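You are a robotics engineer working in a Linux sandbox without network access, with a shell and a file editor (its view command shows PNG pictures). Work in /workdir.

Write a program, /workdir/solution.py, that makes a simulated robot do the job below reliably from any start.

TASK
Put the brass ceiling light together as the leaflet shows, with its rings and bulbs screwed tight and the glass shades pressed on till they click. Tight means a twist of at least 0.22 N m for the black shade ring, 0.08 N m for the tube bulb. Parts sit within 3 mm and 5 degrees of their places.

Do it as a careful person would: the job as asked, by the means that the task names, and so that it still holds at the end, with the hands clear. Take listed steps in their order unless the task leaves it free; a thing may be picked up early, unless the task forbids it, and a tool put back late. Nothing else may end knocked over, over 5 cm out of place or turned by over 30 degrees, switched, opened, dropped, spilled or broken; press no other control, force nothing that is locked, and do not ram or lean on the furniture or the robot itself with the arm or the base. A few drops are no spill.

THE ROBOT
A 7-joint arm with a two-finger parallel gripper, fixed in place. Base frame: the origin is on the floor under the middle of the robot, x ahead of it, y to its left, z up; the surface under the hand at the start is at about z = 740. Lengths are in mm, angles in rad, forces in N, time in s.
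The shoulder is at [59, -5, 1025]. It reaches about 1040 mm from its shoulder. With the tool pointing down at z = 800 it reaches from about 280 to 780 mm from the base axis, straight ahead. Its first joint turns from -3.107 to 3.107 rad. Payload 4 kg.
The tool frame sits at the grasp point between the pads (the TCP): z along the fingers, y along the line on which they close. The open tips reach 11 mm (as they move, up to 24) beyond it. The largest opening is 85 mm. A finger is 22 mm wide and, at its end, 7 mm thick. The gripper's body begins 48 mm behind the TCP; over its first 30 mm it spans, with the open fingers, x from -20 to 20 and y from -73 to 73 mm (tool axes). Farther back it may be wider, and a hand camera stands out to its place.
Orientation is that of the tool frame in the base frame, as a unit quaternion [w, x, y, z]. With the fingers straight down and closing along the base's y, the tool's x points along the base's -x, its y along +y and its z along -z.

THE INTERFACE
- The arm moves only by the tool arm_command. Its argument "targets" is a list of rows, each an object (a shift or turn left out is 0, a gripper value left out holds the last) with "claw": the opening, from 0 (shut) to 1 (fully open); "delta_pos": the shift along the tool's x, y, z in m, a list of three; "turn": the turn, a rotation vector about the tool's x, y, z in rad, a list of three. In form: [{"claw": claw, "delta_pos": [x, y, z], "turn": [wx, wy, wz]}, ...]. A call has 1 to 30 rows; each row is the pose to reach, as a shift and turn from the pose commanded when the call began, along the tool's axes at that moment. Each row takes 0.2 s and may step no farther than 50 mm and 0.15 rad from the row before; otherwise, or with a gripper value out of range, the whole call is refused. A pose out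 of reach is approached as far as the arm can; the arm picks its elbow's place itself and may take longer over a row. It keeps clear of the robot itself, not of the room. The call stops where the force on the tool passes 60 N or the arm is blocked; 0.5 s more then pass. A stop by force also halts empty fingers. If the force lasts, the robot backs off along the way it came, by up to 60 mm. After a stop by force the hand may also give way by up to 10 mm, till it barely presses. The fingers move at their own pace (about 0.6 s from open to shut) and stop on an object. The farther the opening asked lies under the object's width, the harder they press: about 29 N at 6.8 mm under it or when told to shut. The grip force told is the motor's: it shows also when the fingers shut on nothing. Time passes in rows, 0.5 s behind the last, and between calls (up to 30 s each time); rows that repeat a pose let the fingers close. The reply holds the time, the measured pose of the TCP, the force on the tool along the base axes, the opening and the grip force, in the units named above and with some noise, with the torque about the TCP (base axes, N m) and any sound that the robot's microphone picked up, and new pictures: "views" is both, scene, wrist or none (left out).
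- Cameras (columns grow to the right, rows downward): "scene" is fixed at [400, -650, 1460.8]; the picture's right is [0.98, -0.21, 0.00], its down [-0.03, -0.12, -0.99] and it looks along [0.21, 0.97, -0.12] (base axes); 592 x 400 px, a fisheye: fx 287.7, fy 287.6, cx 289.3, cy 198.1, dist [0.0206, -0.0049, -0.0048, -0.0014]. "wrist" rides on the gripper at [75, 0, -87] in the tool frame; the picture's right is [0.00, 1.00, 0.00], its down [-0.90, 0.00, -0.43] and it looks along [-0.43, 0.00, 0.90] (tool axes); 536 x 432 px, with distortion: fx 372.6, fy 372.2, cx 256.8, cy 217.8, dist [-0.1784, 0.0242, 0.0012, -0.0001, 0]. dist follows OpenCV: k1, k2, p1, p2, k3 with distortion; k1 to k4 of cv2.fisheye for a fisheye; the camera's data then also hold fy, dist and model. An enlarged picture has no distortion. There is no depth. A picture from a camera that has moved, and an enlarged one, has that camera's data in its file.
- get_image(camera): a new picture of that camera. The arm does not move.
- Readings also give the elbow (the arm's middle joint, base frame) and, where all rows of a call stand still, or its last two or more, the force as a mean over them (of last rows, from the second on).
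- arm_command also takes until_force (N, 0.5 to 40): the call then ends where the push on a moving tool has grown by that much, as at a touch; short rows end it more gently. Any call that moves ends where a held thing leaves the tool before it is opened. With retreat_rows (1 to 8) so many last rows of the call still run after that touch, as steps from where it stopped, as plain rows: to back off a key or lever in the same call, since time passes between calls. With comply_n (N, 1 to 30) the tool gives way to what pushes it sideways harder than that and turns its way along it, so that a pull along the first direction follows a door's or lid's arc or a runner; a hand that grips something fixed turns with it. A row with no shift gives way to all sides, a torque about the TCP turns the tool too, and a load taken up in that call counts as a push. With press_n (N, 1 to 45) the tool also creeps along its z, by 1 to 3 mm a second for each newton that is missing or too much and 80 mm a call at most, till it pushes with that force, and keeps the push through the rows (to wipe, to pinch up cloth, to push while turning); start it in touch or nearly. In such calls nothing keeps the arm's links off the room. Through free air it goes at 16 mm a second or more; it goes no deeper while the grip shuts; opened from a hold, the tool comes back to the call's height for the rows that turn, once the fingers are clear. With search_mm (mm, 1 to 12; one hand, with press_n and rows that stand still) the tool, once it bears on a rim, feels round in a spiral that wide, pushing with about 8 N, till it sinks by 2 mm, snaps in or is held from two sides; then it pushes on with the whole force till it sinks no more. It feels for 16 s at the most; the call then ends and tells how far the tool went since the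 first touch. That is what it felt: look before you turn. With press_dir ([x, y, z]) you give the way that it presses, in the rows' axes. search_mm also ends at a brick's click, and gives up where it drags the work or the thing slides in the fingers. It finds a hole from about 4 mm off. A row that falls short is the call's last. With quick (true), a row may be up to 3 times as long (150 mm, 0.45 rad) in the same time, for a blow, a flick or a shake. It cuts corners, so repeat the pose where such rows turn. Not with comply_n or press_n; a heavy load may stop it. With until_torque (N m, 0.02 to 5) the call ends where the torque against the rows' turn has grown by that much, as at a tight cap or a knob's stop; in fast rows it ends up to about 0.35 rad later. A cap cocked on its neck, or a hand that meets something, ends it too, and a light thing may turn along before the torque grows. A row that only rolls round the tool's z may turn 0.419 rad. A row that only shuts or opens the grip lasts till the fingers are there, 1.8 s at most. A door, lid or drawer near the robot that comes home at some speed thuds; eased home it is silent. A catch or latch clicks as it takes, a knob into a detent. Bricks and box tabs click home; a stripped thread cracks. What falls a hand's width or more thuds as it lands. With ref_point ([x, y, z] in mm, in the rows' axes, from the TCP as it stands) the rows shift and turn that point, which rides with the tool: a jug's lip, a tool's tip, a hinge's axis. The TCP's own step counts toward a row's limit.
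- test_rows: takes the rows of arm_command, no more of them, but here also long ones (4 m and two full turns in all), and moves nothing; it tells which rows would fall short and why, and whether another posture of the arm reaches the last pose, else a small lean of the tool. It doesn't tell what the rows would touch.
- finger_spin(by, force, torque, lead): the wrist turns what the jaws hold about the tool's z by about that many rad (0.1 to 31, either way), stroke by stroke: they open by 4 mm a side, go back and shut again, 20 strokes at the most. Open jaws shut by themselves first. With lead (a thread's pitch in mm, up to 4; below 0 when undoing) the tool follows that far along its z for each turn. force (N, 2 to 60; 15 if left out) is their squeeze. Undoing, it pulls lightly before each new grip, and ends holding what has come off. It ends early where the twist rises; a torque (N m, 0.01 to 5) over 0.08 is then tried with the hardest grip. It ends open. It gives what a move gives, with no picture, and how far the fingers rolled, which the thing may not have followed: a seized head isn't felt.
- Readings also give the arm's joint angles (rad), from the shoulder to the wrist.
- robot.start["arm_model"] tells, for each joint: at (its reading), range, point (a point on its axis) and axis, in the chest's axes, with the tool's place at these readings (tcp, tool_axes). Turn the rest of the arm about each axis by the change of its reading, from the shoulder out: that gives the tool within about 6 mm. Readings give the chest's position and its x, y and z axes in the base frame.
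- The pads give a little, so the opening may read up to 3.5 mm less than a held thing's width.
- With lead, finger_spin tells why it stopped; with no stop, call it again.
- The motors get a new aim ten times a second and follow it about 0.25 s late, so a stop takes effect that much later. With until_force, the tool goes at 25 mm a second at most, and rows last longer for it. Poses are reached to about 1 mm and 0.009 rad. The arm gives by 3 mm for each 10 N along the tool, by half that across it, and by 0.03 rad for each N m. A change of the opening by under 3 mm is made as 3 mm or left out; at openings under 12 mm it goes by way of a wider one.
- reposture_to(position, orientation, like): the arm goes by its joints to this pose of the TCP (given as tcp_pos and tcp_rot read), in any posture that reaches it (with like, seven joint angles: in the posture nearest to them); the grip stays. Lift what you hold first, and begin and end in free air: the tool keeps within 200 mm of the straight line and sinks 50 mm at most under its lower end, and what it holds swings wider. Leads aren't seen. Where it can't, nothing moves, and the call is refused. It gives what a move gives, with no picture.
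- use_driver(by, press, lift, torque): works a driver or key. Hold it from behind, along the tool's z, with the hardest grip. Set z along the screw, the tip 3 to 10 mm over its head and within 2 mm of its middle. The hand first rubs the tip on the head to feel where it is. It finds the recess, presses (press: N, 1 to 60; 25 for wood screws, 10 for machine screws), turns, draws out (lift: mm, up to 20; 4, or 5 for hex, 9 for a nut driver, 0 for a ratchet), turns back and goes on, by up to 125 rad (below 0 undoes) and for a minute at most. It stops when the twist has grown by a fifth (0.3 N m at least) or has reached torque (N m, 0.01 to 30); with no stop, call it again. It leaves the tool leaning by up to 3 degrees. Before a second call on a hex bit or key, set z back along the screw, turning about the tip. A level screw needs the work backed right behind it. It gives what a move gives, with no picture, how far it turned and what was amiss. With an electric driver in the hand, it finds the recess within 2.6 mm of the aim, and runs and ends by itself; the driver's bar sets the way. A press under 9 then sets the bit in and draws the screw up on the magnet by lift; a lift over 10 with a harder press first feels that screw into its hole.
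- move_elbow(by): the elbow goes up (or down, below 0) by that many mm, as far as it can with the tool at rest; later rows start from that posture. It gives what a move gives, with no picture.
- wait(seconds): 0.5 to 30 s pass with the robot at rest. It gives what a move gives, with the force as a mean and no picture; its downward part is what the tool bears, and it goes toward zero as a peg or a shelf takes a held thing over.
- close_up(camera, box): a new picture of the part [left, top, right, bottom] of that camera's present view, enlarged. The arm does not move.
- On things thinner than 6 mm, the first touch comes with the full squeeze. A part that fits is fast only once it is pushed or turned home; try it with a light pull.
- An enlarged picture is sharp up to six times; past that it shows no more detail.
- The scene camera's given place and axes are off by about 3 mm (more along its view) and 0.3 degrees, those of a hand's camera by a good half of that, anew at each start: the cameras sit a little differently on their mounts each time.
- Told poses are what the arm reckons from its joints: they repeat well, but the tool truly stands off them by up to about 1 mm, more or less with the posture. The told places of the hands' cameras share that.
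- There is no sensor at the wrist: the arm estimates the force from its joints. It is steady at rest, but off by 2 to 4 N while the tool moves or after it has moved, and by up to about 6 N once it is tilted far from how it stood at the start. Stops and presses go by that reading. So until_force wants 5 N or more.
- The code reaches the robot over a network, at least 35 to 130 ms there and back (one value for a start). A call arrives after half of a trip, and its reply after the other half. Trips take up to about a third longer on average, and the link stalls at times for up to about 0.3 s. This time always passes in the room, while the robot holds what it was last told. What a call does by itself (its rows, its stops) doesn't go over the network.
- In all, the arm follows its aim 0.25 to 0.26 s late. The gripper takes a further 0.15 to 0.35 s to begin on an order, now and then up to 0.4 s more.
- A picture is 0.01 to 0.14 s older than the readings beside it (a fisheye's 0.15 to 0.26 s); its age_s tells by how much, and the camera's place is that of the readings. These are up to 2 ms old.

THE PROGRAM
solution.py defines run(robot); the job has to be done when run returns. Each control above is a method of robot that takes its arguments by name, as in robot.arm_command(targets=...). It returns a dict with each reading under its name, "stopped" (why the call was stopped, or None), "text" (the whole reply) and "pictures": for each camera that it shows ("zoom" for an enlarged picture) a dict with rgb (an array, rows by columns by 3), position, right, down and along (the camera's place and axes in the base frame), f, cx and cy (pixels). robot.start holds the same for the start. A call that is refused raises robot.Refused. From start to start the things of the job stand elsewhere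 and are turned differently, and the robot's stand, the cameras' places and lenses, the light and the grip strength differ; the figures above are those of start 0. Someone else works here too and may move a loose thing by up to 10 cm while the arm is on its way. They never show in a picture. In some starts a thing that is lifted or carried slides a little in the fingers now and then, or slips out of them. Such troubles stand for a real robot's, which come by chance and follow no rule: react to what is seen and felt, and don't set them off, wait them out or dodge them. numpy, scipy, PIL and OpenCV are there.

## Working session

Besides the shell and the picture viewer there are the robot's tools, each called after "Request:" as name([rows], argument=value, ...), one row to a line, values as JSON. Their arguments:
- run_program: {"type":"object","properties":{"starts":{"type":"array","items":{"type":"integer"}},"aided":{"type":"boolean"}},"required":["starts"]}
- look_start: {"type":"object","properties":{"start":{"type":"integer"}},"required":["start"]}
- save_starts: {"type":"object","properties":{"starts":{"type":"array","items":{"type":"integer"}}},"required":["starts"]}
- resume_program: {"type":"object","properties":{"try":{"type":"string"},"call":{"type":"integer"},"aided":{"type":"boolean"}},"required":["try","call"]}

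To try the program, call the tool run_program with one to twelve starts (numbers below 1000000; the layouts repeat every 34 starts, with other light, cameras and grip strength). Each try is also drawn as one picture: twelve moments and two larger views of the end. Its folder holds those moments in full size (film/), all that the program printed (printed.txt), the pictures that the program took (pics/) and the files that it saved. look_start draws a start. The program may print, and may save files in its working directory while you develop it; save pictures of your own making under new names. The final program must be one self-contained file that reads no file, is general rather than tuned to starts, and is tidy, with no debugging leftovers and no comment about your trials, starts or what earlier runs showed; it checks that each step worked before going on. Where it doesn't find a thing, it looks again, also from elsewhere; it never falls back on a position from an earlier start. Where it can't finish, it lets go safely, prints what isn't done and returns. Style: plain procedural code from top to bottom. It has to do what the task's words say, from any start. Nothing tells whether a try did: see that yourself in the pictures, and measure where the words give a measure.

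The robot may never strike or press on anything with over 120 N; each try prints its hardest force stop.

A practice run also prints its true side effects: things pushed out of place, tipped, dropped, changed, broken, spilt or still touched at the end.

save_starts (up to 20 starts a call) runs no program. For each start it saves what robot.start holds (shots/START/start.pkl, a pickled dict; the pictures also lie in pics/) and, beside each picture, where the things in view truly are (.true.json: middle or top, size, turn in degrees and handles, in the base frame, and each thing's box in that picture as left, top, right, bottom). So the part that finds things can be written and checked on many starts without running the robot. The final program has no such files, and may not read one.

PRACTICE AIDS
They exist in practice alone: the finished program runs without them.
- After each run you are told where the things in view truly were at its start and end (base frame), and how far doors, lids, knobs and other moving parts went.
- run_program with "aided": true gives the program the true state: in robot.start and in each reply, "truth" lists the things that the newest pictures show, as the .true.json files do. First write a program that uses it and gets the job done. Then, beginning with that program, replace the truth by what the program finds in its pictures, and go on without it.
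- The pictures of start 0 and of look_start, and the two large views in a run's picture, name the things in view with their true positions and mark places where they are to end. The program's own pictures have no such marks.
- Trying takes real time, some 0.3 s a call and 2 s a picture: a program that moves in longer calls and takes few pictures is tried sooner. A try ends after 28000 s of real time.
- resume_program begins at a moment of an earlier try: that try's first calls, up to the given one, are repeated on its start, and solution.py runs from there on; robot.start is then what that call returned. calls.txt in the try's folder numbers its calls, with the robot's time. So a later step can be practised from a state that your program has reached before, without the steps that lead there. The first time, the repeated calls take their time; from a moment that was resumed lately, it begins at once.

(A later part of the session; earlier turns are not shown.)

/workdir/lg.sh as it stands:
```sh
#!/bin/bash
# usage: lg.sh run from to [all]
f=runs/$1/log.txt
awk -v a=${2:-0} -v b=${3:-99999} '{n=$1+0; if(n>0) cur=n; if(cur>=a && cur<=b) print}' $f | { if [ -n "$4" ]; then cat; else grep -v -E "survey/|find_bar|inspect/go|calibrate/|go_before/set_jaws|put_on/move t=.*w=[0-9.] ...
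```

Request:
run_program(starts=[41,65,35,43,58,64,47,61,38,62], aided=true)

```text
start 41: the program ran to its end; ended at 1744 s after 539 calls; force stops 0; side effects: none; picture: runs/027_start41/film.png
truly, at the start (base frame, mm): brass light bar middle [506.0, 251.0, 779.0], turned -45.0 degrees; brass shade gallery middle [677.0, -2.0, 747.0], turned -99.0 degrees; brass shade gallery middle [186.0, 336.0, 747.0], turned -112.0 degrees; brass shade gallery middle [407.0, 617.0, 747.0], turned -14.0 degrees; black shade ring middle [486.0, 448.0, 746.0], turned 38.0 degrees; tube bulb middle [423.0, 153.0, 752.0], turned 103.0 degrees; green glass shade middle [344.0, 280.0, 769.0], turned 23.0 degrees; black shade ring middle [675.0, 233.0, 746.0], turned -85.0 degrees; tube bulb middle [582.0, 340.0, 752.0], turned -76.0 degrees; green glass shade middle [471.0, -19.0, 769.0], turned -106.0 degrees; black shade ring middle [529.0, 75.0, 746.0], turned 6.0 degrees; tube bulb middle [362.0, 376.0, 752.0], turned 27.0 degrees; green glass shade middle [762.0, 96.0, 769.0], turned -65.0 degrees; bulb rack middle [350.0, 442.0, 753.0], turned -45.0 degrees
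truly, at the end (base frame, mm): brass light bar middle [507.0, 251.0, 779.0], turned -45.0 degrees; brass shade gallery middle [508.0, 252.0, 787.0], turned -63.0 degrees; brass shade gallery middle [426.0, 333.0, 787.0], turned -161.0 degrees; brass shade gallery middle [589.0, 171.0, 787.0], turned -84.0 degrees; black shade ring middle [507.0, 251.0, 801.0], turned 21.0 degrees; tube bulb middle [426.0, 332.0, 841.0], turned 148.0 degrees; green glass shade middle [426.0, 332.0, 849.0], turned 177.0 degrees; black shade ring middle [589.0, 170.0, 801.0], turned -69.0 degrees; tube bulb middle [507.0, 251.0, 841.0], turned -77.0 degrees; green glass shade middle [589.0, 170.0, 849.0], turned -105.0 degrees; black shade ring middle [426.0, 332.0, 801.0], turned 58.0 degrees; tube bulb middle [589.0, 170.0, 841.0], turned -97.0 degrees; green glass shade middle [507.0, 251.0, 849.0], turned -119.0 degrees; ceiling light leaflet middle [711.0, 441.0, 873.0], turned -48.0 degrees; bulb rack middle [334.0, 458.0, 753.0], turned -45.0 degrees
The ceiling light is put together.

start 65: the program ran to its end; ended at 1514 s after 450 calls; force stops 0; side effects: none; picture: runs/027_start65/film.png
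truly, at the start (base frame, mm): brass light bar middle [365.0, 569.0, 779.0], turned -176.0 degrees; brass shade gallery middle [598.0, 672.0, 747.0], turned 8.0 degrees; brass shade gallery middle [380.0, 347.0, 747.0], turned 105.0 degrees; brass shade gallery middle [280.0, 302.0, 747.0], turned -49.0 degrees; black shade ring middle [205.0, 395.0, 746.0], turned 78.0 degrees; tube bulb middle [387.0, 449.0, 752.0], turned 81.0 degrees; green glass shade middle [1.0, 713.0, 769.0], turned -27.0 degrees; black shade ring middle [617.0, 317.0, 746.0], turned 45.0 degrees; tube bulb middle [-21.0, 623.0, 752.0], turned 66.0 degrees; green glass shade middle [517.0, 473.0, 769.0], turned 58.0 degrees; black shade ring middle [521.0, 325.0, 746.0], turned 170.0 degrees; tube bulb middle [-50.0, 500.0, 752.0], turned 178.0 degrees; green glass shade middle [297.0, 413.0, 769.0], turned 4.0 degrees; bulb rack middle [85.0, 510.0, 753.0], turned 0.0 degrees; ceiling light leaflet middle [323.0, 746.0, 873.0], turned -1.0 degrees; cable grommet middle [-247.0, 535.0, 747.0], turned 0.0 degrees
truly, at the end (base frame, mm): brass light bar middle [363.0, 568.0, 779.0], turned -177.0 degrees; brass shade gallery middle [477.0, 575.0, 787.0], turned 26.0 degrees; brass shade gallery middle [248.0, 561.0, 787.0], turned 158.0 degrees; brass shade gallery middle [363.0, 567.0, 787.0], turned 22.0 degrees; black shade ring middle [478.0, 575.0, 801.0], turned 89.0 degrees; tube bulb middle [478.0, 575.0, 841.0], turned -106.0 degrees; green glass shade middle [363.0, 568.0, 849.0], turned -60.0 degrees; black shade ring middle [248.0, 561.0, 801.0], turned 106.0 degrees; tube bulb middle [363.0, 568.0, 841.0], turned -54.0 degrees; green glass shade middle [478.0, 575.0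, 849.0], turned -81.0 degrees; black shade ring middle [363.0, 568.0, 801.0], turned -171.0 degrees; tube bulb middle [248.0, 561.0, 841.0], turned 177.0 degrees; green glass shade middle [248.0, 561.0, 849.0], turned 6.0 degrees; ceiling light leaflet middle [323.0, 746.0, 873.0], turned -1.0 degrees; bulb rack middle [85.0, 510.0, 753.0], turned 0.0 degrees
The ceiling light is put together.

start 35: the program ran to its end; ended at 1536 s after 450 calls; force stops 0; side effects: none; picture: runs/027_start35/film.png
truly, at the start (base frame, mm): brass light bar middle [563.0, 150.0, 779.0], turned -90.0 degrees; brass shade gallery middle [429.0, -85.0, 747.0], turned -136.0 degrees; brass shade gallery middle [436.0, 36.0, 747.0], turned 45.0 degrees; brass shade gallery middle [427.0, 413.0, 747.0], turned -107.0 degrees; black shade ring middle [420.0, 163.0, 746.0], turned -134.0 degrees; tube bulb middle [700.0, 164.0, 752.0], turned 113.0 degrees; green glass shade middle [602.0, 476.0, 769.0], turned -39.0 degrees; black shade ring middle [709.0, 42.0, 746.0], turned -59.0 degrees; tube bulb middle [463.0, 288.0, 752.0], turned -60.0 degrees; green glass shade middle [580.0, -178.0, 769.0], turned -14.0 degrees; black shade ring middle [686.0, -38.0, 746.0], turned -106.0 degrees; tube bulb middle [728.0, 359.0, 752.0], turned -116.0 degrees; green glass shade middle [775.0, -175.0, 769.0], turned -79.0 degrees
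truly, at the end (base frame, mm): brass light bar middle [564.0, 151.0, 779.0], turned -90.0 degrees; brass shade gallery middle [564.0, 36.0, 787.0], turned -93.0 degrees; brass shade gallery middle [564.0, 266.0, 787.0], turned 35.0 degrees; brass shade gallery middle [564.0, 150.0, 787.0], turned -106.0 degrees; black shade ring middle [564.0, 151.0, 801.0], turned -126.0 degrees; tube bulb middle [564.0, 266.0, 841.0], turned 135.0 degrees; green glass shade middle [563.0, 36.0, 849.0], turned -98.0 degrees; black shade ring middle [564.0, 266.0, 801.0], turned -64.0 degrees; tube bulb middle [564.0, 151.0, 841.0], turned 156.0 degrees; green glass shade middle [564.0, 266.0, 849.0], turned -178.0 degrees; black shade ring middle [563.0, 36.0, 801.0], turned -77.0 degrees; tube bulb middle [563.0, 36.0, 841.0], turned -126.0 degrees; green glass shade middle [564.0, 151.0, 849.0], turned 150.0 degrees; bulb rack middle [585.0, 363.0, 753.0], turned -90.0 degrees; ceiling light leaflet middle [905.0, 132.0, 873.0], turned -86.0 degrees
The ceiling light is put together.

start 43: the program ran to its end; ended at 1720 s after 545 calls; force stops 0; side effects: none; picture: runs/027_start43/film.png
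truly, at the start (base frame, mm): brass light bar middle [638.0, -90.0, 779.0], turned -95.0 degrees; brass shade gallery middle [732.0, -368.0, 747.0], turned 27.0 degrees; brass shade gallery middle [433.0, -263.0, 747.0], turned 66.0 degrees; brass shade gallery middle [528.0, 277.0, 747.0], turned 93.0 degrees; black shade ring middle [354.0, -119.0, 746.0], turned 171.0 degrees; tube bulb middle [579.0, 211.0, 752.0], turned 78.0 degrees; green glass shade middle [366.0, 188.0, 769.0], turned -120.0 degrees; black shade ring middle [513.0, -134.0, 746.0], turned 42.0 degrees; tube bulb middle [415.0, -61.0, 752.0], turned 78.0 degrees; green glass shade middle [426.0, -400.0, 769.0], turned 152.0 degrees; black shade ring middle [480.0, -58.0, 746.0], turned 112.0 degrees; tube bulb middle [718.0, 198.0, 752.0], turned 102.0 degrees; green glass shade middle [559.0, -336.0, 769.0], turned -109.0 degrees; bulb rack middle [560.0, 165.0, 753.0], turned -90.0 degrees
truly, at the end (base frame, mm): brass light bar middle [638.0, -89.0, 779.0], turned -95.0 degrees; brass shade gallery middle [649.0, 26.0, 787.0], turned 81.0 degrees; brass shade gallery middle [628.0, -204.0, 787.0], turned 105.0 degrees; brass shade gallery middle [638.0, -89.0, 787.0], turned 87.0 degrees; black shade ring middle [628.0, -204.0, 801.0], turned 157.0 degrees; tube bulb middle [628.0, -204.0, 841.0], turned -142.0 degrees; green glass shade middle [638.0, -89.0, 849.0], turned -168.0 degrees; black shade ring middle [638.0, -89.0, 801.0], turned 19.0 degrees; tube bulb middle [638.0, -89.0, 841.0], turned -139.0 degrees; green glass shade middle [649.0, 25.0, 849.0], turned 141.0 degrees; black shade ring middle [649.0, 25.0, 801.0], turned 156.0 degrees; tube bulb middle [649.0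, 25.0, 841.0], turned 116.0 degrees; green glass shade middle [628.0, -204.0, 849.0], turned -130.0 degrees; ceiling light leaflet middle [852.0, -80.0, 873.0], turned -86.0 degrees; bulb rack middle [560.0, 135.0, 753.0], turned -90.0 degrees
The ceiling light is put together.

start 58: the program ran to its end; ended at 1500 s after 439 calls; force stops 0; side effects: none; picture: runs/027_start58/film.png
truly, at the start (base frame, mm): brass light bar middle [571.0, 9.0, 779.0], turned -92.0 degrees; brass shade gallery middle [414.0, -81.0, 747.0], turned -14.0 degrees; brass shade gallery middle [388.0, -219.0, 747.0], turned -165.0 degrees; brass shade gallery middle [393.0, 68.0, 747.0], turned -140.0 degrees; black shade ring middle [687.0, -25.0, 746.0], turned -95.0 degrees; tube bulb middle [580.0, 216.0, 752.0], turned -165.0 degrees; green glass shade middle [609.0, 385.0, 769.0], turned -66.0 degrees; black shade ring middle [740.0, 44.0, 746.0], turned 36.0 degrees; tube bulb middle [430.0, 294.0, 752.0], turned -128.0 degrees; green glass shade middle [719.0, -121.0, 769.0], turned -9.0 degrees; black shade ring middle [494.0, -307.0, 746.0], turned 161.0 degrees; tube bulb middle [725.0, 115.0, 752.0], turned -48.0 degrees; green glass shade middle [681.0, -256.0, 769.0], turned 66.0 degrees; bulb rack middle [610.0, 265.0, 753.0], turned -90.0 degrees
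truly, at the end (base frame, mm): brass light bar middle [572.0, 9.0, 779.0], turned -92.0 degrees; brass shade gallery middle [568.0, -106.0, 787.0], turned 15.0 degrees; brass shade gallery middle [572.0, 9.0, 787.0], turned -132.0 degrees; brass shade gallery middle [577.0, 125.0, 787.0], turned 154.0 degrees; black shade ring middle [567.0, -106.0, 801.0], turned -84.0 degrees; tube bulb middle [576.0, 124.0, 841.0], turned 158.0 degrees; green glass shade middle [576.0, 124.0, 849.0], turned -104.0 degrees; black shade ring middle [576.0, 124.0, 801.0], turned 76.0 degrees; tube bulb middle [567.0, -106.0, 841.0], turned -108.0 degrees; green glass shade middle [572.0, 9.0, 849.0], turned -130.0 degrees; black shade ring middle [572.0, 9.0, 801.0], turned 169.0 degrees; tube bulb middle [572.0, 9.0, 841.0], turned 137.0 degrees; green glass shade middle [567.0, -106.0, 849.0], turned -111.0 degrees; bulb rack middle [610.0, 295.0, 753.0], turned -90.0 degrees; ceiling light leaflet middle [903.0, 71.0, 873.0], turned -84.0 degrees
The ceiling light is put together.

start 64: the program ran to its end; ended at 1538 s after 452 calls; force stops 0; side effects: none; picture: runs/027_start64/film.png
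truly, at the start (base frame, mm): brass light bar middle [588.0, -80.0, 779.0], turned 108.0 degrees; brass shade gallery middle [614.0, -412.0, 747.0], turned -173.0 degrees; brass shade gallery middle [429.0, -130.0, 747.0], turned -85.0 degrees; brass shade gallery middle [757.0, 193.0, 747.0], turned -160.0 degrees; black shade ring middle [387.0, -253.0, 746.0], turned 69.0 degrees; tube bulb middle [542.0, 301.0, 752.0], turned -84.0 degrees; green glass shade middle [330.0, 0.0, 769.0], turned -33.0 degrees; black shade ring middle [352.0, -158.0, 746.0], turned 159.0 degrees; tube bulb middle [469.0, 16.0, 752.0], turned 95.0 degrees; green glass shade middle [439.0, -396.0, 769.0], turned -165.0 degrees; black shade ring middle [542.0, -322.0, 746.0], turned 19.0 degrees; tube bulb middle [415.0, 162.0, 752.0], turned -126.0 degrees; green glass shade middle [638.0, -323.0, 800.0], turned -105.0 degrees; bulb rack middle [560.0, 165.0, 753.0], turned -90.0 degrees
truly, at the end (base frame, mm): brass light bar middle [590.0, -82.0, 779.0], turned 108.0 degrees; brass shade gallery middle [553.0, 28.0, 787.0], turned -92.0 degrees; brass shade gallery middle [590.0, -82.0, 787.0], turned -49.0 degrees; brass shade gallery middle [627.0, -191.0, 787.0], turned -164.0 degrees; black shade ring middle [590.0, -82.0, 801.0], turned 68.0 degrees; tube bulb middle [590.0, -82.0, 841.0], turned -103.0 degrees; green glass shade middle [626.0, -191.0, 849.0], turned -165.0 degrees; black shade ring middle [553.0, 27.0, 801.0], turned 153.0 degrees; tube bulb middle [553.0, 27.0, 841.0], turned 106.0 degrees; green glass shade middle [553.0, 27.0, 849.0], turned 129.0 degrees; black shade ring middle [626.0, -191.0, 801.0], turned 45.0 degrees; tube bulb middle [626.0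, -191.0, 841.0], turned -154.0 degrees; green glass shade middle [590.0, -82.0, 849.0], turned -62.0 degrees; ceiling light leaflet middle [845.0, -125.0, 873.0], turned -76.0 degrees; bulb rack middle [560.0, 165.0, 753.0], turned -90.0 degrees
The ceiling light is put together.

start 47: the program ran to its end; ended at 1727 s after 500 calls; force stops 0; side effects: none; picture: runs/027_start47/film.png
truly, at the start (base frame, mm): brass light bar middle [628.0, 150.0, 779.0], turned 87.0 degrees; brass shade gallery middle [755.0, -5.0, 747.0], turned 164.0 degrees; brass shade gallery middle [454.0, 165.0, 747.0], turned -50.0 degrees; brass shade gallery middle [631.0, 465.0, 747.0], turned -103.0 degrees; black shade ring middle [489.0, -35.0, 746.0], turned 162.0 degrees; tube bulb middle [739.0, 75.0, 752.0], turned 13.0 degrees; green glass shade middle [470.0, 353.0, 769.0], turned 44.0 degrees; black shade ring middle [791.0, -104.0, 746.0], turned -9.0 degrees; tube bulb middle [426.0, 258.0, 752.0], turned -69.0 degrees; green glass shade middle [604.0, -202.0, 769.0], turned -105.0 degrees; black shade ring middle [537.0, 129.0, 746.0], turned -88.0 degrees; tube bulb middle [551.0, 366.0, 752.0], turned -90.0 degrees; green glass shade middle [738.0, 192.0, 769.0], turned 91.0 degrees
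truly, at the end (base frame, mm): brass light bar middle [627.0, 150.0, 779.0], turned 87.0 degrees; brass shade gallery middle [626.0, 151.0, 787.0], turned 160.0 degrees; brass shade gallery middle [620.0, 36.0, 787.0], turned -97.0 degrees; brass shade gallery middle [632.0, 265.0, 787.0], turned -91.0 degrees; black shade ring middle [627.0, 150.0, 801.0], turned -154.0 degrees; tube bulb middle [627.0, 150.0, 841.0], turned 159.0 degrees; green glass shade middle [627.0, 150.0, 849.0], turned 155.0 degrees; black shade ring middle [633.0, 265.0, 801.0], turned 49.0 degrees; tube bulb middle [620.0, 35.0, 841.0], turned -99.0 degrees; green glass shade middle [633.0, 265.0, 849.0], turned 149.0 degrees; black shade ring middle [620.0, 35.0, 801.0], turned -63.0 degrees; tube bulb middle [633.0, 265.0, 841.0], turned 135.0 degrees; green glass shade middle [620.0, 35.0, 849.0], turned -83.0 degrees; bulb rack middle [678.0, 364.0, 753.0], turned -90.0 degrees; ceiling light leaflet middle [936.0, 180.0, 873.0], turned -83.0 degrees
The ceiling light is put together.

start 61: the program ran to its end; ended at 1574 s after 460 calls; force stops 0; side effects: none; picture: runs/027_start61/film.png
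truly, at the start (base frame, mm): brass light bar middle [578.0, -54.0, 779.0], turned -85.0 degrees; brass shade gallery middle [593.0, -384.0, 747.0], turned -170.0 degrees; brass shade gallery middle [461.0, -365.0, 747.0], turned -2.0 degrees; brass shade gallery middle [709.0, 76.0, 747.0], turned -35.0 degrees; black shade ring middle [698.0, -80.0, 746.0], turned 107.0 degrees; tube bulb middle [714.0, 191.0, 752.0], turned 95.0 degrees; green glass shade middle [419.0, 107.0, 769.0], turned 24.0 degrees; black shade ring middle [420.0, -221.0, 746.0], turned -167.0 degrees; tube bulb middle [721.0, -9.0, 752.0], turned 157.0 degrees; green glass shade middle [708.0, -200.0, 769.0], turned 171.0 degrees; black shade ring middle [412.0, -68.0, 746.0], turned 93.0 degrees; tube bulb middle [794.0, 241.0, 752.0], turned 97.0 degrees; green glass shade middle [795.0, -338.0, 769.0], turned 104.0 degrees
truly, at the end (base frame, mm): brass light bar middle [580.0, -54.0, 779.0], turned -85.0 degrees; brass shade gallery middle [581.0, -53.0, 787.0], turned -125.0 degrees; brass shade gallery middle [590.0, -168.0, 787.0], turned 1.0 degrees; brass shade gallery middle [571.0, 61.0, 787.0], turned -43.0 degrees; black shade ring middle [590.0, -168.0, 801.0], turned 101.0 degrees; tube bulb middle [590.0, -168.0, 841.0], turned -146.0 degrees; green glass shade middle [590.0, -168.0, 849.0], turned -103.0 degrees; black shade ring middle [580.0, -54.0, 801.0], turned 162.0 degrees; tube bulb middle [580.0, -54.0, 841.0], turned -134.0 degrees; green glass shade middle [571.0, 61.0, 849.0], turned 167.0 degrees; black shade ring middle [571.0, 61.0, 801.0], turned 73.0 degrees; tube bulb middle [571.0, 61.0, 841.0], turned 104.0 degrees; green glass shade middle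 [580.0, -54.0, 849.0], turned 129.0 degrees; bulb rack middle [585.0, 164.0, 753.0], turned -91.0 degrees; ceiling light leaflet middle [886.0, -43.0, 873.0], turned -92.0 degrees
The ceiling light is put together.

start 38: the program ran to its end; ended at 2170 s after 808 calls; force stops 0; side effects: none; picture: runs/027_start38/film.png
truly, at the start (base frame, mm): brass light bar middle [419.0, 345.0, 779.0], turned -47.0 degrees; brass shade gallery middle [320.0, 116.0, 747.0], turned -65.0 degrees; brass shade gallery middle [491.0, 419.0, 747.0], turned 85.0 degrees; brass shade gallery middle [169.0, 365.0, 747.0], turned -174.0 degrees; black shade ring middle [191.0, 267.0, 746.0], turned 125.0 degrees; tube bulb middle [337.0, 311.0, 752.0], turned -72.0 degrees; green glass shade middle [276.0, 674.0, 769.0], turned -38.0 degrees; black shade ring middle [438.0, 122.0, 746.0], turned 179.0 degrees; tube bulb middle [272.0, 260.0, 752.0], turned 36.0 degrees; green glass shade middle [590.0, 91.0, 769.0], turned 17.0 degrees; black shade ring middle [391.0, 204.0, 746.0], turned 16.0 degrees; tube bulb middle [100.0, 461.0, 752.0], turned 152.0 degrees; green glass shade middle [680.0, 165.0, 769.0], turned -119.0 degrees; bulb rack middle [279.0, 513.0, 753.0], turned -45.0 degrees
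truly, at the end (base frame, mm): brass light bar middle [419.0, 344.0, 779.0], turned -47.0 degrees; brass shade gallery middle [497.0, 260.0, 787.0], turned -14.0 degrees; brass shade gallery middle [418.0, 344.0, 787.0], turned 113.0 degrees; brass shade gallery middle [341.0, 428.0, 787.0], turned 142.0 degrees; black shade ring middle [340.0, 429.0, 801.0], turned 85.0 degrees; tube bulb middle [340.0, 429.0, 841.0], turned -165.0 degrees; green glass shade middle [419.0, 344.0, 849.0], turned -80.0 degrees; black shade ring middle [497.0, 260.0, 801.0], turned -154.0 degrees; tube bulb middle [497.0, 260.0, 841.0], turned -84.0 degrees; green glass shade middle [366.0, 435.0, 881.0], turned -137.0 degrees; black shade ring middle [419.0, 344.0, 801.0], turned -20.0 degrees; tube bulb middle [419.0, 344.0, 841.0], turned 176.0 degrees; green glass shade middle [497.0, 260.0, 849.0], turned -87.0 degrees; ceiling light leaflet middle [628.0, 518.0, 873.0], turned -45.0 degrees; bulb rack middle [279.0, 513.0, 753.0], turned -45.0 degrees
Not done: no further shade could be found, taken or put on. Still to mount: 1 x shade.

start 62: the program ran to its end; ended at 1698 s after 537 calls; force stops 0; side effects: none; picture: runs/027_start62/film.png
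truly, at the start (base frame, mm): brass light bar middle [514.0, 305.0, 779.0], turned -44.0 degrees; brass shade gallery middle [629.0, 353.0, 747.0], turned -1.0 degrees; brass shade gallery middle [316.0, 242.0, 747.0], turned 130.0 degrees; brass shade gallery middle [159.0, 412.0, 747.0], turned -96.0 degrees; black shade ring middle [476.0, 473.0, 746.0], turned -10.0 degrees; tube bulb middle [263.0, 574.0, 752.0], turned 99.0 degrees; green glass shade middle [396.0, 696.0, 769.0], turned -18.0 degrees; black shade ring middle [450.0, 221.0, 746.0], turned -44.0 degrees; tube bulb middle [331.0, 360.0, 752.0], turned -72.0 degrees; green glass shade middle [721.0, 181.0, 769.0], turned -72.0 degrees; black shade ring middle [269.0, 304.0, 746.0], turned -46.0 degrees; tube bulb middle [206.0, 492.0, 752.0], turned 141.0 degrees; green glass shade middle [617.0, 68.0, 769.0], turned -15.0 degrees; bulb rack middle [350.0, 513.0, 753.0], turned -45.0 degrees
truly, at the end (base frame, mm): brass light bar middle [517.0, 306.0, 779.0], turned -43.0 degrees; brass shade gallery middle [517.0, 306.0, 787.0], turned 38.0 degrees; brass shade gallery middle [600.0, 227.0, 787.0], turned 64.0 degrees; brass shade gallery middle [433.0, 385.0, 787.0], turned -134.0 degrees; black shade ring middle [433.0, 385.0, 801.0], turned 2.0 degrees; tube bulb middle [517.0, 306.0, 841.0], turned -95.0 degrees; green glass shade middle [433.0, 385.0, 849.0], turned -157.0 degrees; black shade ring middle [517.0, 306.0, 801.0], turned -30.0 degrees; tube bulb middle [600.0, 226.0, 841.0], turned -107.0 degrees; green glass shade middle [600.0, 226.0, 849.0], turned -78.0 degrees; black shade ring middle [600.0, 226.0, 801.0], turned -91.0 degrees; tube bulb middle [433.0, 385.0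, 841.0], turned 157.0 degrees; green glass shade middle [517.0, 306.0, 849.0], turned -116.0 degrees; ceiling light leaflet middle [693.0, 529.0, 873.0], turned -49.0 degrees; bulb rack middle [350.0, 513.0, 753.0], turned -45.0 degrees
The ceiling light is put together.
```

```bash
cd /workdir; cat > tmp/sum.sh <<'EOF'
#!/bin/bash
# usage: sum.sh 027
for d in /workdir/runs/$1_start*; do f=$d/log.txt
echo "$(basename $d) torque=$(grep -c 'torque asked for' $f) snap=$(grep -c 'snap' $f) pop=$(grep -c 'pop' $f) heard=[$(grep -o "heard: [a-z ,]*" $f | grep -v snap | sort | uniq -c | tr -s ' ' | tr '\n' ';')] left=$(grep -c 'left the tool' $f) refused=$(grep -c REFUSED $f) surveys=$(grep -c 'survey/set_jaws' $f) takeoff=$(grep -c 'take_off/lift/grip/set_jaws' $f) laydown=$(grep -c 'lay_down/let_go/set_jaws' $f) probes=$(grep underside $f | grep -vc '(0, 0)') $(grep cpu $f)"
done
EOF
chmod +x tmp/sum.sh; tmp/sum.sh 027; grep -n -E "underside|seat" runs/027_start38/log.txt | tail -22
```

```text
027_start35 torque=6 snap=3 pop=0 heard=[] left=0 refused=1 surveys=1 takeoff=2 laydown=0 probes=0 cpu 73.557291112
027_start38 torque=6 snap=2 pop=0 heard=[] left=2 refused=24 surveys=9 takeoff=1 laydown=0 probes=1 cpu 249.567105053
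027_start41 torque=6 snap=3 pop=0 heard=[] left=0 refused=2 surveys=1 takeoff=3 laydown=1 probes=9 cpu 80.969767435
027_start43 torque=6 snap=3 pop=0 heard=[] left=1 refused=0 surveys=3 takeoff=1 laydown=1 probes=10 cpu 114.401455187
027_start47 torque=6 snap=3 pop=0 heard=[] left=0 refused=1 surveys=1 takeoff=3 laydown=0 probes=0 cpu 76.24581150799999
027_start58 torque=6 snap=3 pop=0 heard=[] left=0 refused=0 surveys=2 takeoff=1 laydown=0 probes=2 cpu 86.206099067
027_start61 torque=6 snap=3 pop=0 heard=[] left=0 refused=2 surveys=1 takeoff=2 laydown=0 probes=0 cpu 74.862369045
027_start62 torque=6 snap=3 pop=0 heard=[ 1 heard: thud;] left=1 refused=2 surveys=3 takeoff=2 laydown=0 probes=0 cpu 123.656872281
027_start64 torque=6 snap=3 pop=0 heard=[] left=0 refused=1 surveys=2 takeoff=1 laydown=0 probes=0 cpu 95.809645055
027_start65 torque=6 snap=3 pop=0 heard=[] left=0 refused=11 surveys=1 takeoff=1 laydown=0 probes=0 cpu 69.174026067
210: 199 fasten/measure_seat/inspect/look t=709 p=[313.0, 396.7, 943.9] F=[2.6, -0.3, 1.6] w=65.6 {'views': 'wrist'}  ['mean force: [2.57, -0.33, 1.58]']
211:seat ring 53.5 0.74 0.69
230:underside bulb 66.8 (0, 0)
246: 233 fasten/measure_seat/inspect/look t=869 p=[366.7, 285.8, 1044.4] F=[2.6, 0.2, 1.4] w=49.1 {'views': 'wrist'}  ['mean force: [2.6, 0.19, 1.48]']
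247:seat bulb 59.7 0.58 0.56
264:underside bulb 67.9 (0, 0)
278: 263 fasten/measure_seat/inspect/look t=1019 p=[433.4, 215.5, 1044.0] F=[2.5, 0.4, -0.8] w=49.6 {'views': 'wrist'}  ['mean force: [2.59, 0.45, -0.73]']
279:seat bulb 60.5 0.58 0.6
298:underside bulb 69.3 (0, 0)
312: 295 fasten/measure_seat/inspect/look t=1170 p=[302.9, 359.5, 1044.3] F=[1.7, 0.3, 1.0] w=48.8 {'views': 'wrist'}  ['mean force: [1.82, 0.26, 1.01]']
313:seat bulb 60.8 0.56 0.52
334:underside shade 51.7 (0, 0)
350: 331 fasten/measure_seat/inspect/look t=1251 p=[367.4, 272.7, 1084.3] F=[3.6, 1.6, 0.2] w=85.2 {'views': 'wrist'}  ['mean force: [3.49, 1.69, 0.15]']
351:seat shade 47.4 0.57 0.65
369:underside shade 49.2 (0, 0)
391: 370 fasten/measure_seat/inspect/look t=1338 p=[306.1, 346.4, 1084.4] F=[2.7, 1.5, 1.9] w=85.2 {'views': 'wrist'}  ['mean force: [2.78, 1.42, 1.86]']
392:seat shade 45.1 0.58 0.55
427:underside shade 50.6 (0, 0)
443: 420 fasten/measure_seat/inspect/look t=1436 p=[415.4, 228.6, 1084.6] F=[3.2, -0.1, 1.3] w=85.2 {'views': 'wrist'}  ['mean force: [3.26, -0.06, 1.28]']
444:seat shade 46.9 0.56 0.64
463:underside shade 144.7 (0, 0)
467:underside shade 143.6 (2.5, 0)
```

View /workdir/runs/027_start38/film.png

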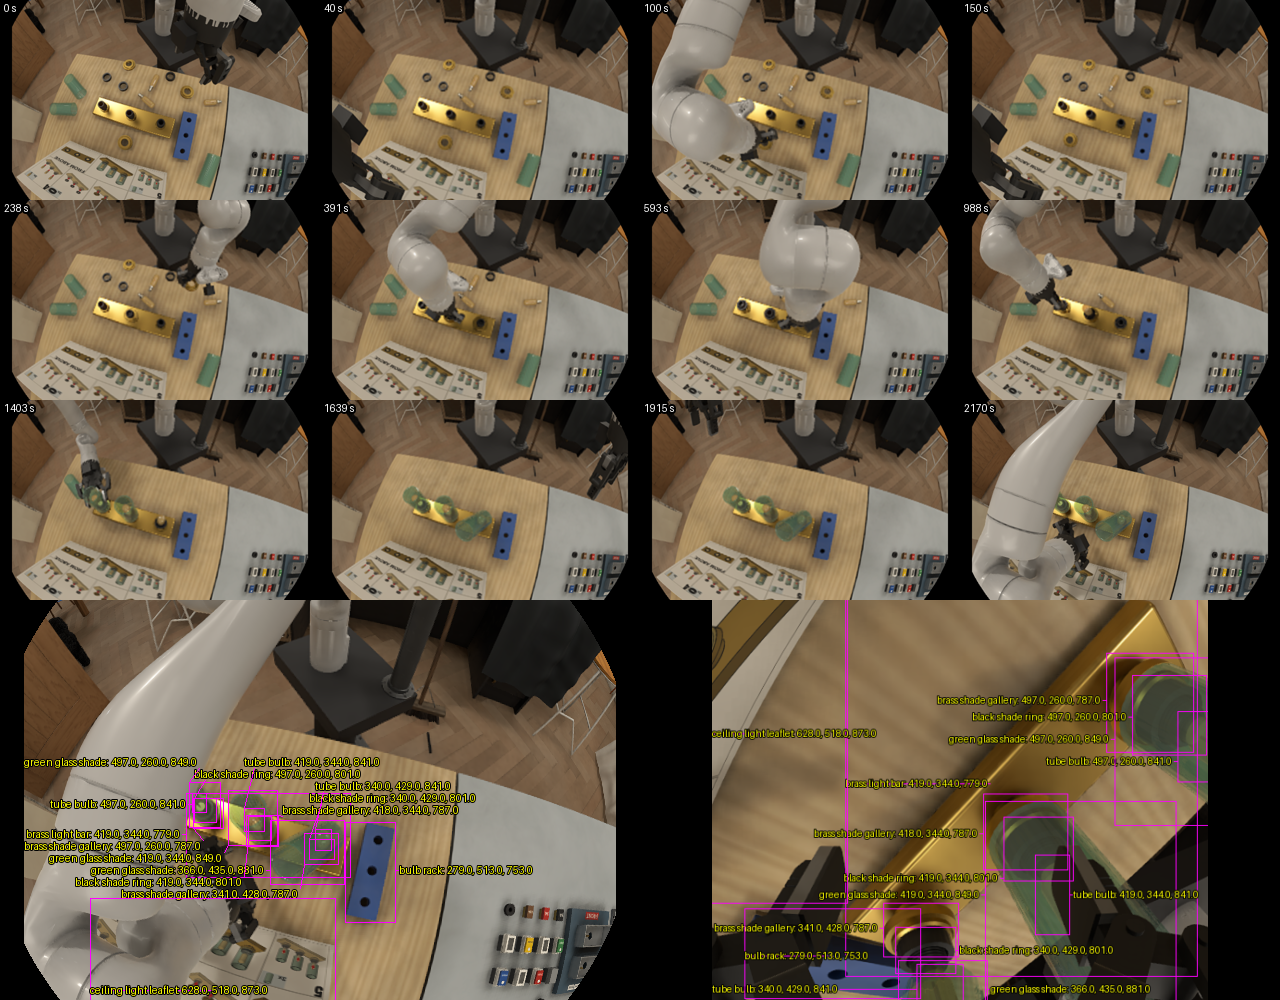

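```bash
cd /workdir && W=260 ./lg.sh 027_start38 421 452 all
```

```text
 421 go/travel t=1440 p=[392.7, 327.0, 1057.7] F=[3.0, -0.6, 1.9] w=85.2 
 422 check_bar/inspect/look t=1441 p=[392.7, 326.9, 1057.6] F=[3.1, -0.6, 1.8] w=85.2 
 423 pick/go_before/set_jaws t=1443 p=[392.7, 326.9, 1057.6] F=[3.2, -0.6, 1.8] w=78.4 
 424 go/travel t=1448 p=[602.2, 50.7, 866.3] F=[2.7, 1.4, 0.2] w=78.4 
 425 pick/look t=1449 p=[602.3, 50.8, 866.7] F=[2.6, 1.3, 0.3] w=78.4 
 426 lift/grip/go_before/set_jaws t=1450 p=[602.3, 50.8, 866.6] F=[2.7, 1.3, 0.3] w=78.4 
 427 go/travel t=1451 p=[603.0, 49.7, 866.5] F=[2.9, 1.1, 1.0] w=78.4 
 428 pick/lift/grip/move t=1456 p=[592.7, 83.6, 771.7] F=[2.5, -0.1, 2.0] w=78.4 uf8 
 429 pick/lift/grip/set_jaws t=1458 p=[592.9, 83.5, 771.8] F=[2.5, 0.7, 2.1] w=57.1 
 430 pick/lift/move t=1462 p=[592.7, 83.1, 852.2] F=[3.2, 1.4, 0.1] w=54.7 uf12 
 431 travel t=1463 p=[505.0, 85.8, 895.1] F=[2.4, 2.5, -0.4] w=54.7 
 432 t=1465 p=[394.3, 95.3, 870.8] F=[2.1, -0.4, -1.4] w=53.6 
 433 t=1467 p=[380.3, 92.1, 898.7] F=[2.2, -1.3, -2.8] w=53.6 
 434 t=1469 p=[401.1, 174.9, 954.0] F=[3.1, -4.2, -1.6] w=53.6 
 435 t=1472 p=[338.9, 333.8, 1005.8] F=[3.0, -3.8, -0.3] w=53.6 
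 436 go/travel t=1473 p=[337.7, 426.1, 971.1] F=[3.6, -2.3, 0.9] w=53.6 
 437 put_on/move t=1474 p=[336.6, 426.5, 972.0] F=[2.6, -2.7, -0.4] w=53.6 
 438 put_on/move t=1476 p=[337.4, 425.8, 951.4] F=[2.9, -2.7, -1.2] w=53.6 uf7 TOUCH r10
underside shade 144.7 (0, 0)
 439 put_on/move t=1477 p=[337.6, 426.2, 955.9] F=[3.9, -1.0, -0.8] w=53.6 
 440 put_on/move t=1478 p=[340.2, 426.9, 955.1] F=[4.0, -2.7, -0.7] w=53.6 
 441 put_on/move t=1479 p=[340.4, 427.5, 950.3] F=[3.9, -3.6, 1.9] w=53.6 uf7 TOUCH r4
underside shade 143.6 (2.5, 0)
 442 put_on/move t=1480 p=[340.0, 426.2, 954.4] F=[3.2, -3.0, -0.7] w=53.6 
 443 put_on/move t=1481 p=[335.0, 427.1, 954.5] F=[4.1, -1.3, 0.0] w=53.6 
 444 put_on/move t=1484 p=[330.7, 427.7, 923.2] F=[-3.5, -3.8, 9.0] w=0.0 uf7 STOP stopped in row 13: the held thing left the tool; the commanded pose is now the measured on ['stopped in row 13: the held thing left the tool; the commanded pose is now the measu
 445 put_on/move t=1485 p=[334.6, 427.0, 934.8] F=[3.0, -3.2, 1.3] w=0.0 uf12 STOP stopped in row 4: the held thing left the tool; the commanded pose is now the measured one ['stopped in row 4: the held thing left the tool; the commanded pose is now the measur
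 446 survey/set_jaws t=1487 p=[334.7, 427.0, 934.8] F=[3.0, -3.0, 1.3] w=85.2 
 447 travel t=1488 p=[334.9, 433.6, 977.1] F=[3.1, -1.3, 0.3] w=85.2 
 448 t=1491 p=[409.0, 294.8, 1043.7] F=[2.8, -0.5, 0.8] w=85.2 
 449 t=1494 p=[403.3, 320.8, 1218.5] F=[4.3, 1.0, 2.3] w=85.2 
 450 go/travel t=1495 p=[415.5, 332.8, 1170.5] F=[4.0, 0.8, 2.6] w=85.2 
 451 survey/find_bar/inspect/look t=1496 p=[415.9, 332.8, 1170.2] F=[4.2, 0.2, 2.8] w=85.2 
 452 go/travel t=1499 p=[444.8, 290.3, 1130.3] F=[3.7, -0.3, 1.6] w=85.2 
```

```bash
cd /workdir && for s in 41 43 58; do echo == $s; grep -E "underside" runs/027_start$s/log.txt | tr '\n' ';' | sed 's/underside //g'; echo; done; grep -n -E "left the tool|thud" runs/027_start*/log.txt | cut -c1-260; grep -h seat runs/027_start*/log.txt | grep -E "^seat" | awk '{k=$2; n[k]++; if(!(k in mn)||$3<mn[k])mn[k]=$3; if($3>mx[k])mx[k]=$3; if(!(k in ms)||$4<ms[k])ms[k]=$4; if(!(k in mc)||$5<mc[k])mc[k]=$5} END{for(k in n)print k,n[k],mn[k],mx[k],ms[k],mc[k]}'
```

```text
== 41
gallery 40.6 (0, 0);gallery 40.6 (0, 0);gallery 40.4 (0, 0);ring 62.9 (0, 0);ring 75.6 (0, 0);ring 77.4 (2.5, 0);ring 75.7 (-2.5, 0);ring 64.2 (0, 2.5);ring 75.6 (0, 0);ring 76.2 (2.5, 0);ring 74.5 (-2.5, 0);ring 62.7 (0, 2.5);bulb 75.3 (0, 0);bulb 77.4 (2.5, 0);bulb 73.3 (-2.5, 0);bulb 67.5 (0, 2.5);bulb 68.2 (0, 0);bulb 65.0 (0, 0);shade 48.1 (0, 0);shade 48.8 (0, 0);shade 49.7 (0, 0);shade 48.7 (0, 0);shade 48.9 (0, 0);shade 48.5 (0, 0);
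== 43
gallery 40.5 (0, 0);gallery 40.7 (0, 0);gallery 40.3 (0, 0);ring 63.2 (0, 0);ring 63.0 (0, 0);ring 63.3 (0, 0);bulb 67.7 (0, 0);bulb 67.3 (0, 0);bulb 67.5 (0, 0);shade 48.5 (0, 0);shade 52.3 (0, 0);shade 55.0 (0, 0);shade 54.9 (2.5, 0);shade 59.2 (-2.5, 0);shade 59.3 (0, 2.5);shade 54.9 (0, -2.5);shade 55.0 (5, 0);shade 59.0 (-5, 0);shade 54.8 (3, 3);shade 59.0 (-3, 3);shade 55.0 (3, -3);shade 58.9 (-3, -3);shade 50.6 (0, 0);shade 51.3 (0, 0);
== 58
gallery 40.5 (0, 0);gallery 40.5 (0, 0);gallery 40.5 (0, 0);ring 63.0 (0, 0);ring 63.0 (0, 0);ring 63.0 (0, 0);bulb 74.0 (0, 0);bulb 74.1 (2.5, 0);bulb 68.2 (-2.5, 0);bulb 68.4 (0, 0);bulb 68.3 (0, 0);shade 50.2 (0, 0);shade 50.0 (0, 0);shade 50.0 (0, 0);shade 50.9 (0, 0);
runs/027_start38/log.txt:470: 444 assemble/mount_three/put_on/move t=1484 p=[330.7, 427.7, 923.2] F=[-3.5, -3.8, 9.0] w=0.0 {'until_force': 7} STOP stopped in row 13: the held thing left the tool; the commanded pose is now the measured on ['stopped in row 13: 
runs/027_start38/log.txt:471: 445 assemble/mount_three/put_on/move t=1485 p=[334.6, 427.0, 934.8] F=[3.0, -3.2, 1.3] w=0.0 {'until_force': 12} STOP stopped in row 4: the held thing left the tool; the commanded pose is now the measured one ['stopped in row 4: t
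runs/027_start43/log.txt:66:  64 take_part/pick/lift/move t=158 p=[433.4, -263.0, 812.8] F=[0.8, 0.5, 0.6] w=44.8 {'until_force': 12} STOP stopped in row 11: the held thing left the tool; the commanded pose is now the measured on ['stopped in row 11: the held 
runs/027_start62/log.txt:100:  98 travel t=238 p=[205.3, 406.8, 882.2] F=[-2.2, -1.2, 0.9] w=33.9  STOP the held thing left the tool; the commanded pose is now the measured one ['heard: thud']
bulb 30 58.2 60.9 0.51 0.44
ring 30 48.1 55.5 0.69 0.64
gallery 30 34.4 41.8 0.49 -0.14
shade 46 45.1 48.8 0.51 0.54
```

```bash
cd /workdir && ls runs | tr '\n' ' '; ls tmp | tr '\n' ' '; echo; cat src/dbg_truth.py; grep -n "def measure_held" -A32 tmp/src_c3/*.py | cut -d- -f3- | cut -c1-150
```

```text
002_start1 004_start2 005_start2 006_start2 007_start2 008_start12 008_start3 009_start2 010_start2 011_start2 012_start2 013_start2 014_start2 015_start2 018_start0 018_start1 018_start31 018_start4 019_start15 019_start19 019_start30 019_start31 019_start33 019_start4 020_start0 020_start19 020_start2 020_start30 021_start0 021_start10 021_start15 021_start2 021_start31 021_start33 021_start4 021_start5 021_start6 021_start7 021_start8 021_start9 022_start0 023_start0 024_start31 026_start1 026_start24 026_start9 027_start35 027_start38 027_start41 027_start43 027_start47 027_start58 027_start61 027_start62 027_start64 027_start65 a.png h1.py h2.py h3.py h4.py h5.py lay.png lay.py log.txt m1 m19 m24 m30 m7 m_scene.png m_wrist.png main1.py main_e1.py main_e2.py main_e3.py main_t.py mock.py mock0.py mont.py o1.txt o2.txt p1.py p10.py p2.py p3.py p4.py p5.py p6.py p7.py p8.py p9.py s0.py shrink.py src_c3 state15.pkl state19.pkl state30.pkl state31.pkl state33.pkl state4.pkl sum.sh t1.py t2.py t3.py t4.py t5.py t6.py t7.py t8.py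 


# ======== dev override: in-hand pose from the truth
_NAMES = {'brass shade gallery': 'gallery', 'black shade ring': 'ring', 'tube bulb': 'bulb', 'green glass shade': 'shade'}
def measure_held(robot):
    r = note(robot.arm_command(targets=[{}], views="wrist"))
    h = state["held"]
    T = [t for t in r.get('truth', []) if h and _NAMES.get(t['name']) == h['kind']]
    if T:
        t = min(T, key=lambda t: np.linalg.norm(np.array(t['centre']) - state['p']))
        c = state['rot'].T @ (np.array(t['centre']) - state['p'])
        tilt = math.degrees(math.acos(np.clip(held_now()['a'][2], -1, 1)))
        big = np.linalg.norm(c - h['c']) > 3.5
        LOG('SLIDE' if big else 'held', h['kind'], c - h['c'], 'tilt', t['tilt'], round(tilt))
        if big and np.linalg.norm(c - h['c']) < 50:
            h['c'] = c * (1, 0, 1)
tmp/src_c3/dbg_truth.py:5:def measure_held(robot):
    r = note(robot.arm_command(targets=[{}], views="wrist"))
    h = state["held"]
    T = [t for t in r.get('truth', []) if h and _NAMES.get(t['name']) == h['kind']]
    if T:
        t = min(T, key=lambda t: np.linalg.norm(np.array(t['centre']) - state['p']))
        c = state['rot'].T @ (np.array(t['centre']) - state['p'])
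        tilt = math.degrees(math.acos(np.clip(held_now()['a'][2], -1, 1)))
        big = np.linalg.norm(c - h['c']) > 3.5
        LOG('SLIDE' if big else 'held', h['kind'], c - h['c'], 'tilt', t['tilt'], round(tilt))
        if big and np.linalg.norm(c - h['c']) < 50:
            h['c'] = c * (1, 0, 1)

tmp/src_c3/g_handle.py:55:def measure_held(robot):
    """Look at the part in the fingers, and correct its place there if it has shifted."""
    view = look(robot)
    if not state["held"]:
        return
    believed, rot = held_now(), state["rot"]
    freedoms = [(rot[:, 0], None, 12), (rot[:, 2], None, 12), (rot[:, 1], believed["c"], 0.25)]
    [seen], strength = fit_edges(view, [believed], freedoms)
    ends = [thing["c"] - thing["a"] * LENGTH[thing["kind"]] / 2 for thing in (believed, seen)]
    LOG('held fit', round(float(strength), 2), in_tool(seen, state["p"], rot), state["held"])
    if strength > 0.4 and np.linalg.norm(ends[1] - ends[0]) > 3:
        state["held"] = in_tool(seen, state["p"], rot)


def lay_down(robot):
    """Put the held part on a bare spot, turned so that it is easy to take up again."""
    measure_held(robot)
    held = state["held"]
    if not held:
        return
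    upright = held["kind"] in ("gallery", "ring") or (held["kind"] == "shade" and held["a"][2] < -0.9)
    down = -held["a"] if upright else np.cross(held["a"], (0, 1, 0)) * np.sign(held["a"][0])
    height = LENGTH[held["kind"]] / 2 if upright else RADIUS[held["kind"]]
    spots, worth = free_spots()
    rots = np.tile(holding_level(down), (len(spots), 1, 1))
    centres = np.repeat(spots, 36, 0) + height * UP
    places = centres - rots @ held["c"]
    balls = np.vstack([hand_balls(GRIP_WIDTH[held["kind"]] + 18), part_balls(held)])
    cost = 2 * (rots @ held["a"] * unit(centres * (1, 1, 0))).sum(-1) - np.repeat(worth, 36) / 10
    best = choose([places + LIFT * UP, places + 30 * UP, places], rots, balls, obstacles(), cost)
    if best and go(robot, places[best[0]] + LIFT * UP, rots[best[0]], best[1]) and state["held"]:
        move(robot, places[best[0]] - 6 * UP, step=4, until_force=7)
        if state["held"]:
```

```bash
cd /workdir && cat > tmp/w1.py <<'EOF'
import re,glob,sys
for f in sorted(glob.glob('runs/02[017]_start*/log.txt')):
    w0=None; seq=[]
    for l in open(f):
        m=re.search(r' w=([-0-9.]+)',l)
        if not m: 
            continue
        w=float(m.group(1)); who=l.split()[1]
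        if re.search(r'(pick|lift)(/grip)?/set_jaws',who) and w<60: w0=w; seq=[w]; n0=l.split()[0]
        elif w0 is not None:
            if 'set_jaws' in who: 
                if max(seq)-min(seq)>0.6: print(f[5:-8],n0,[x for i,x in enumerate(seq) if i==0 or x!=seq[i-1]])
                w0=None
            else: seq.append(w)
EOF
python3 tmp/w1.py
```

```text
020_start0 79 [56.6, 26.5, 0.0]
020_start19 175 [24.9, 24.4, 24.1]
020_start19 262 [24.9, 24.4, 24.1, 24.4, 24.1, 24.4, 24.1, 25.5, 24.1, 24.9, 24.4, 24.1, 24.9]
020_start2 79 [58.1, 4.4]
020_start2 113 [57.6, 40.7, 0.0]
020_start2 232 [42.0, 41.1]
020_start30 122 [57.6, 56.4]
020_start30 197 [41.7, 41.1]
020_start30 223 [41.7, 40.8]
021_start0 105 [42.1, 41.7, 41.3]
021_start33 41 [57.6, 56.8, 56.0]
021_start4 41 [56.8, 32.7, 0.0]
021_start4 342 [57.8, 57.1, 56.8]
021_start5 194 [41.3, 40.8, 40.3, 40.8]
021_start8 86 [57.0, 56.7, 56.3]
021_start8 165 [41.6, 41.3, 40.9]
027_start35 99 [41.7, 40.5]
027_start38 429 [57.1, 54.7, 53.6, 0.0]
027_start43 63 [56.8, 44.8]
027_start43 360 [57.2, 56.4]
027_start43 399 [57.2, 56.8, 56.4]
027_start62 96 [56.6, 33.9, 0.0]
027_start62 132 [56.6, 51.5]
027_start64 41 [57.4, 56.7]
027_start64 192 [41.5, 40.9]
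027_start65 162 [41.7, 41.1]
```

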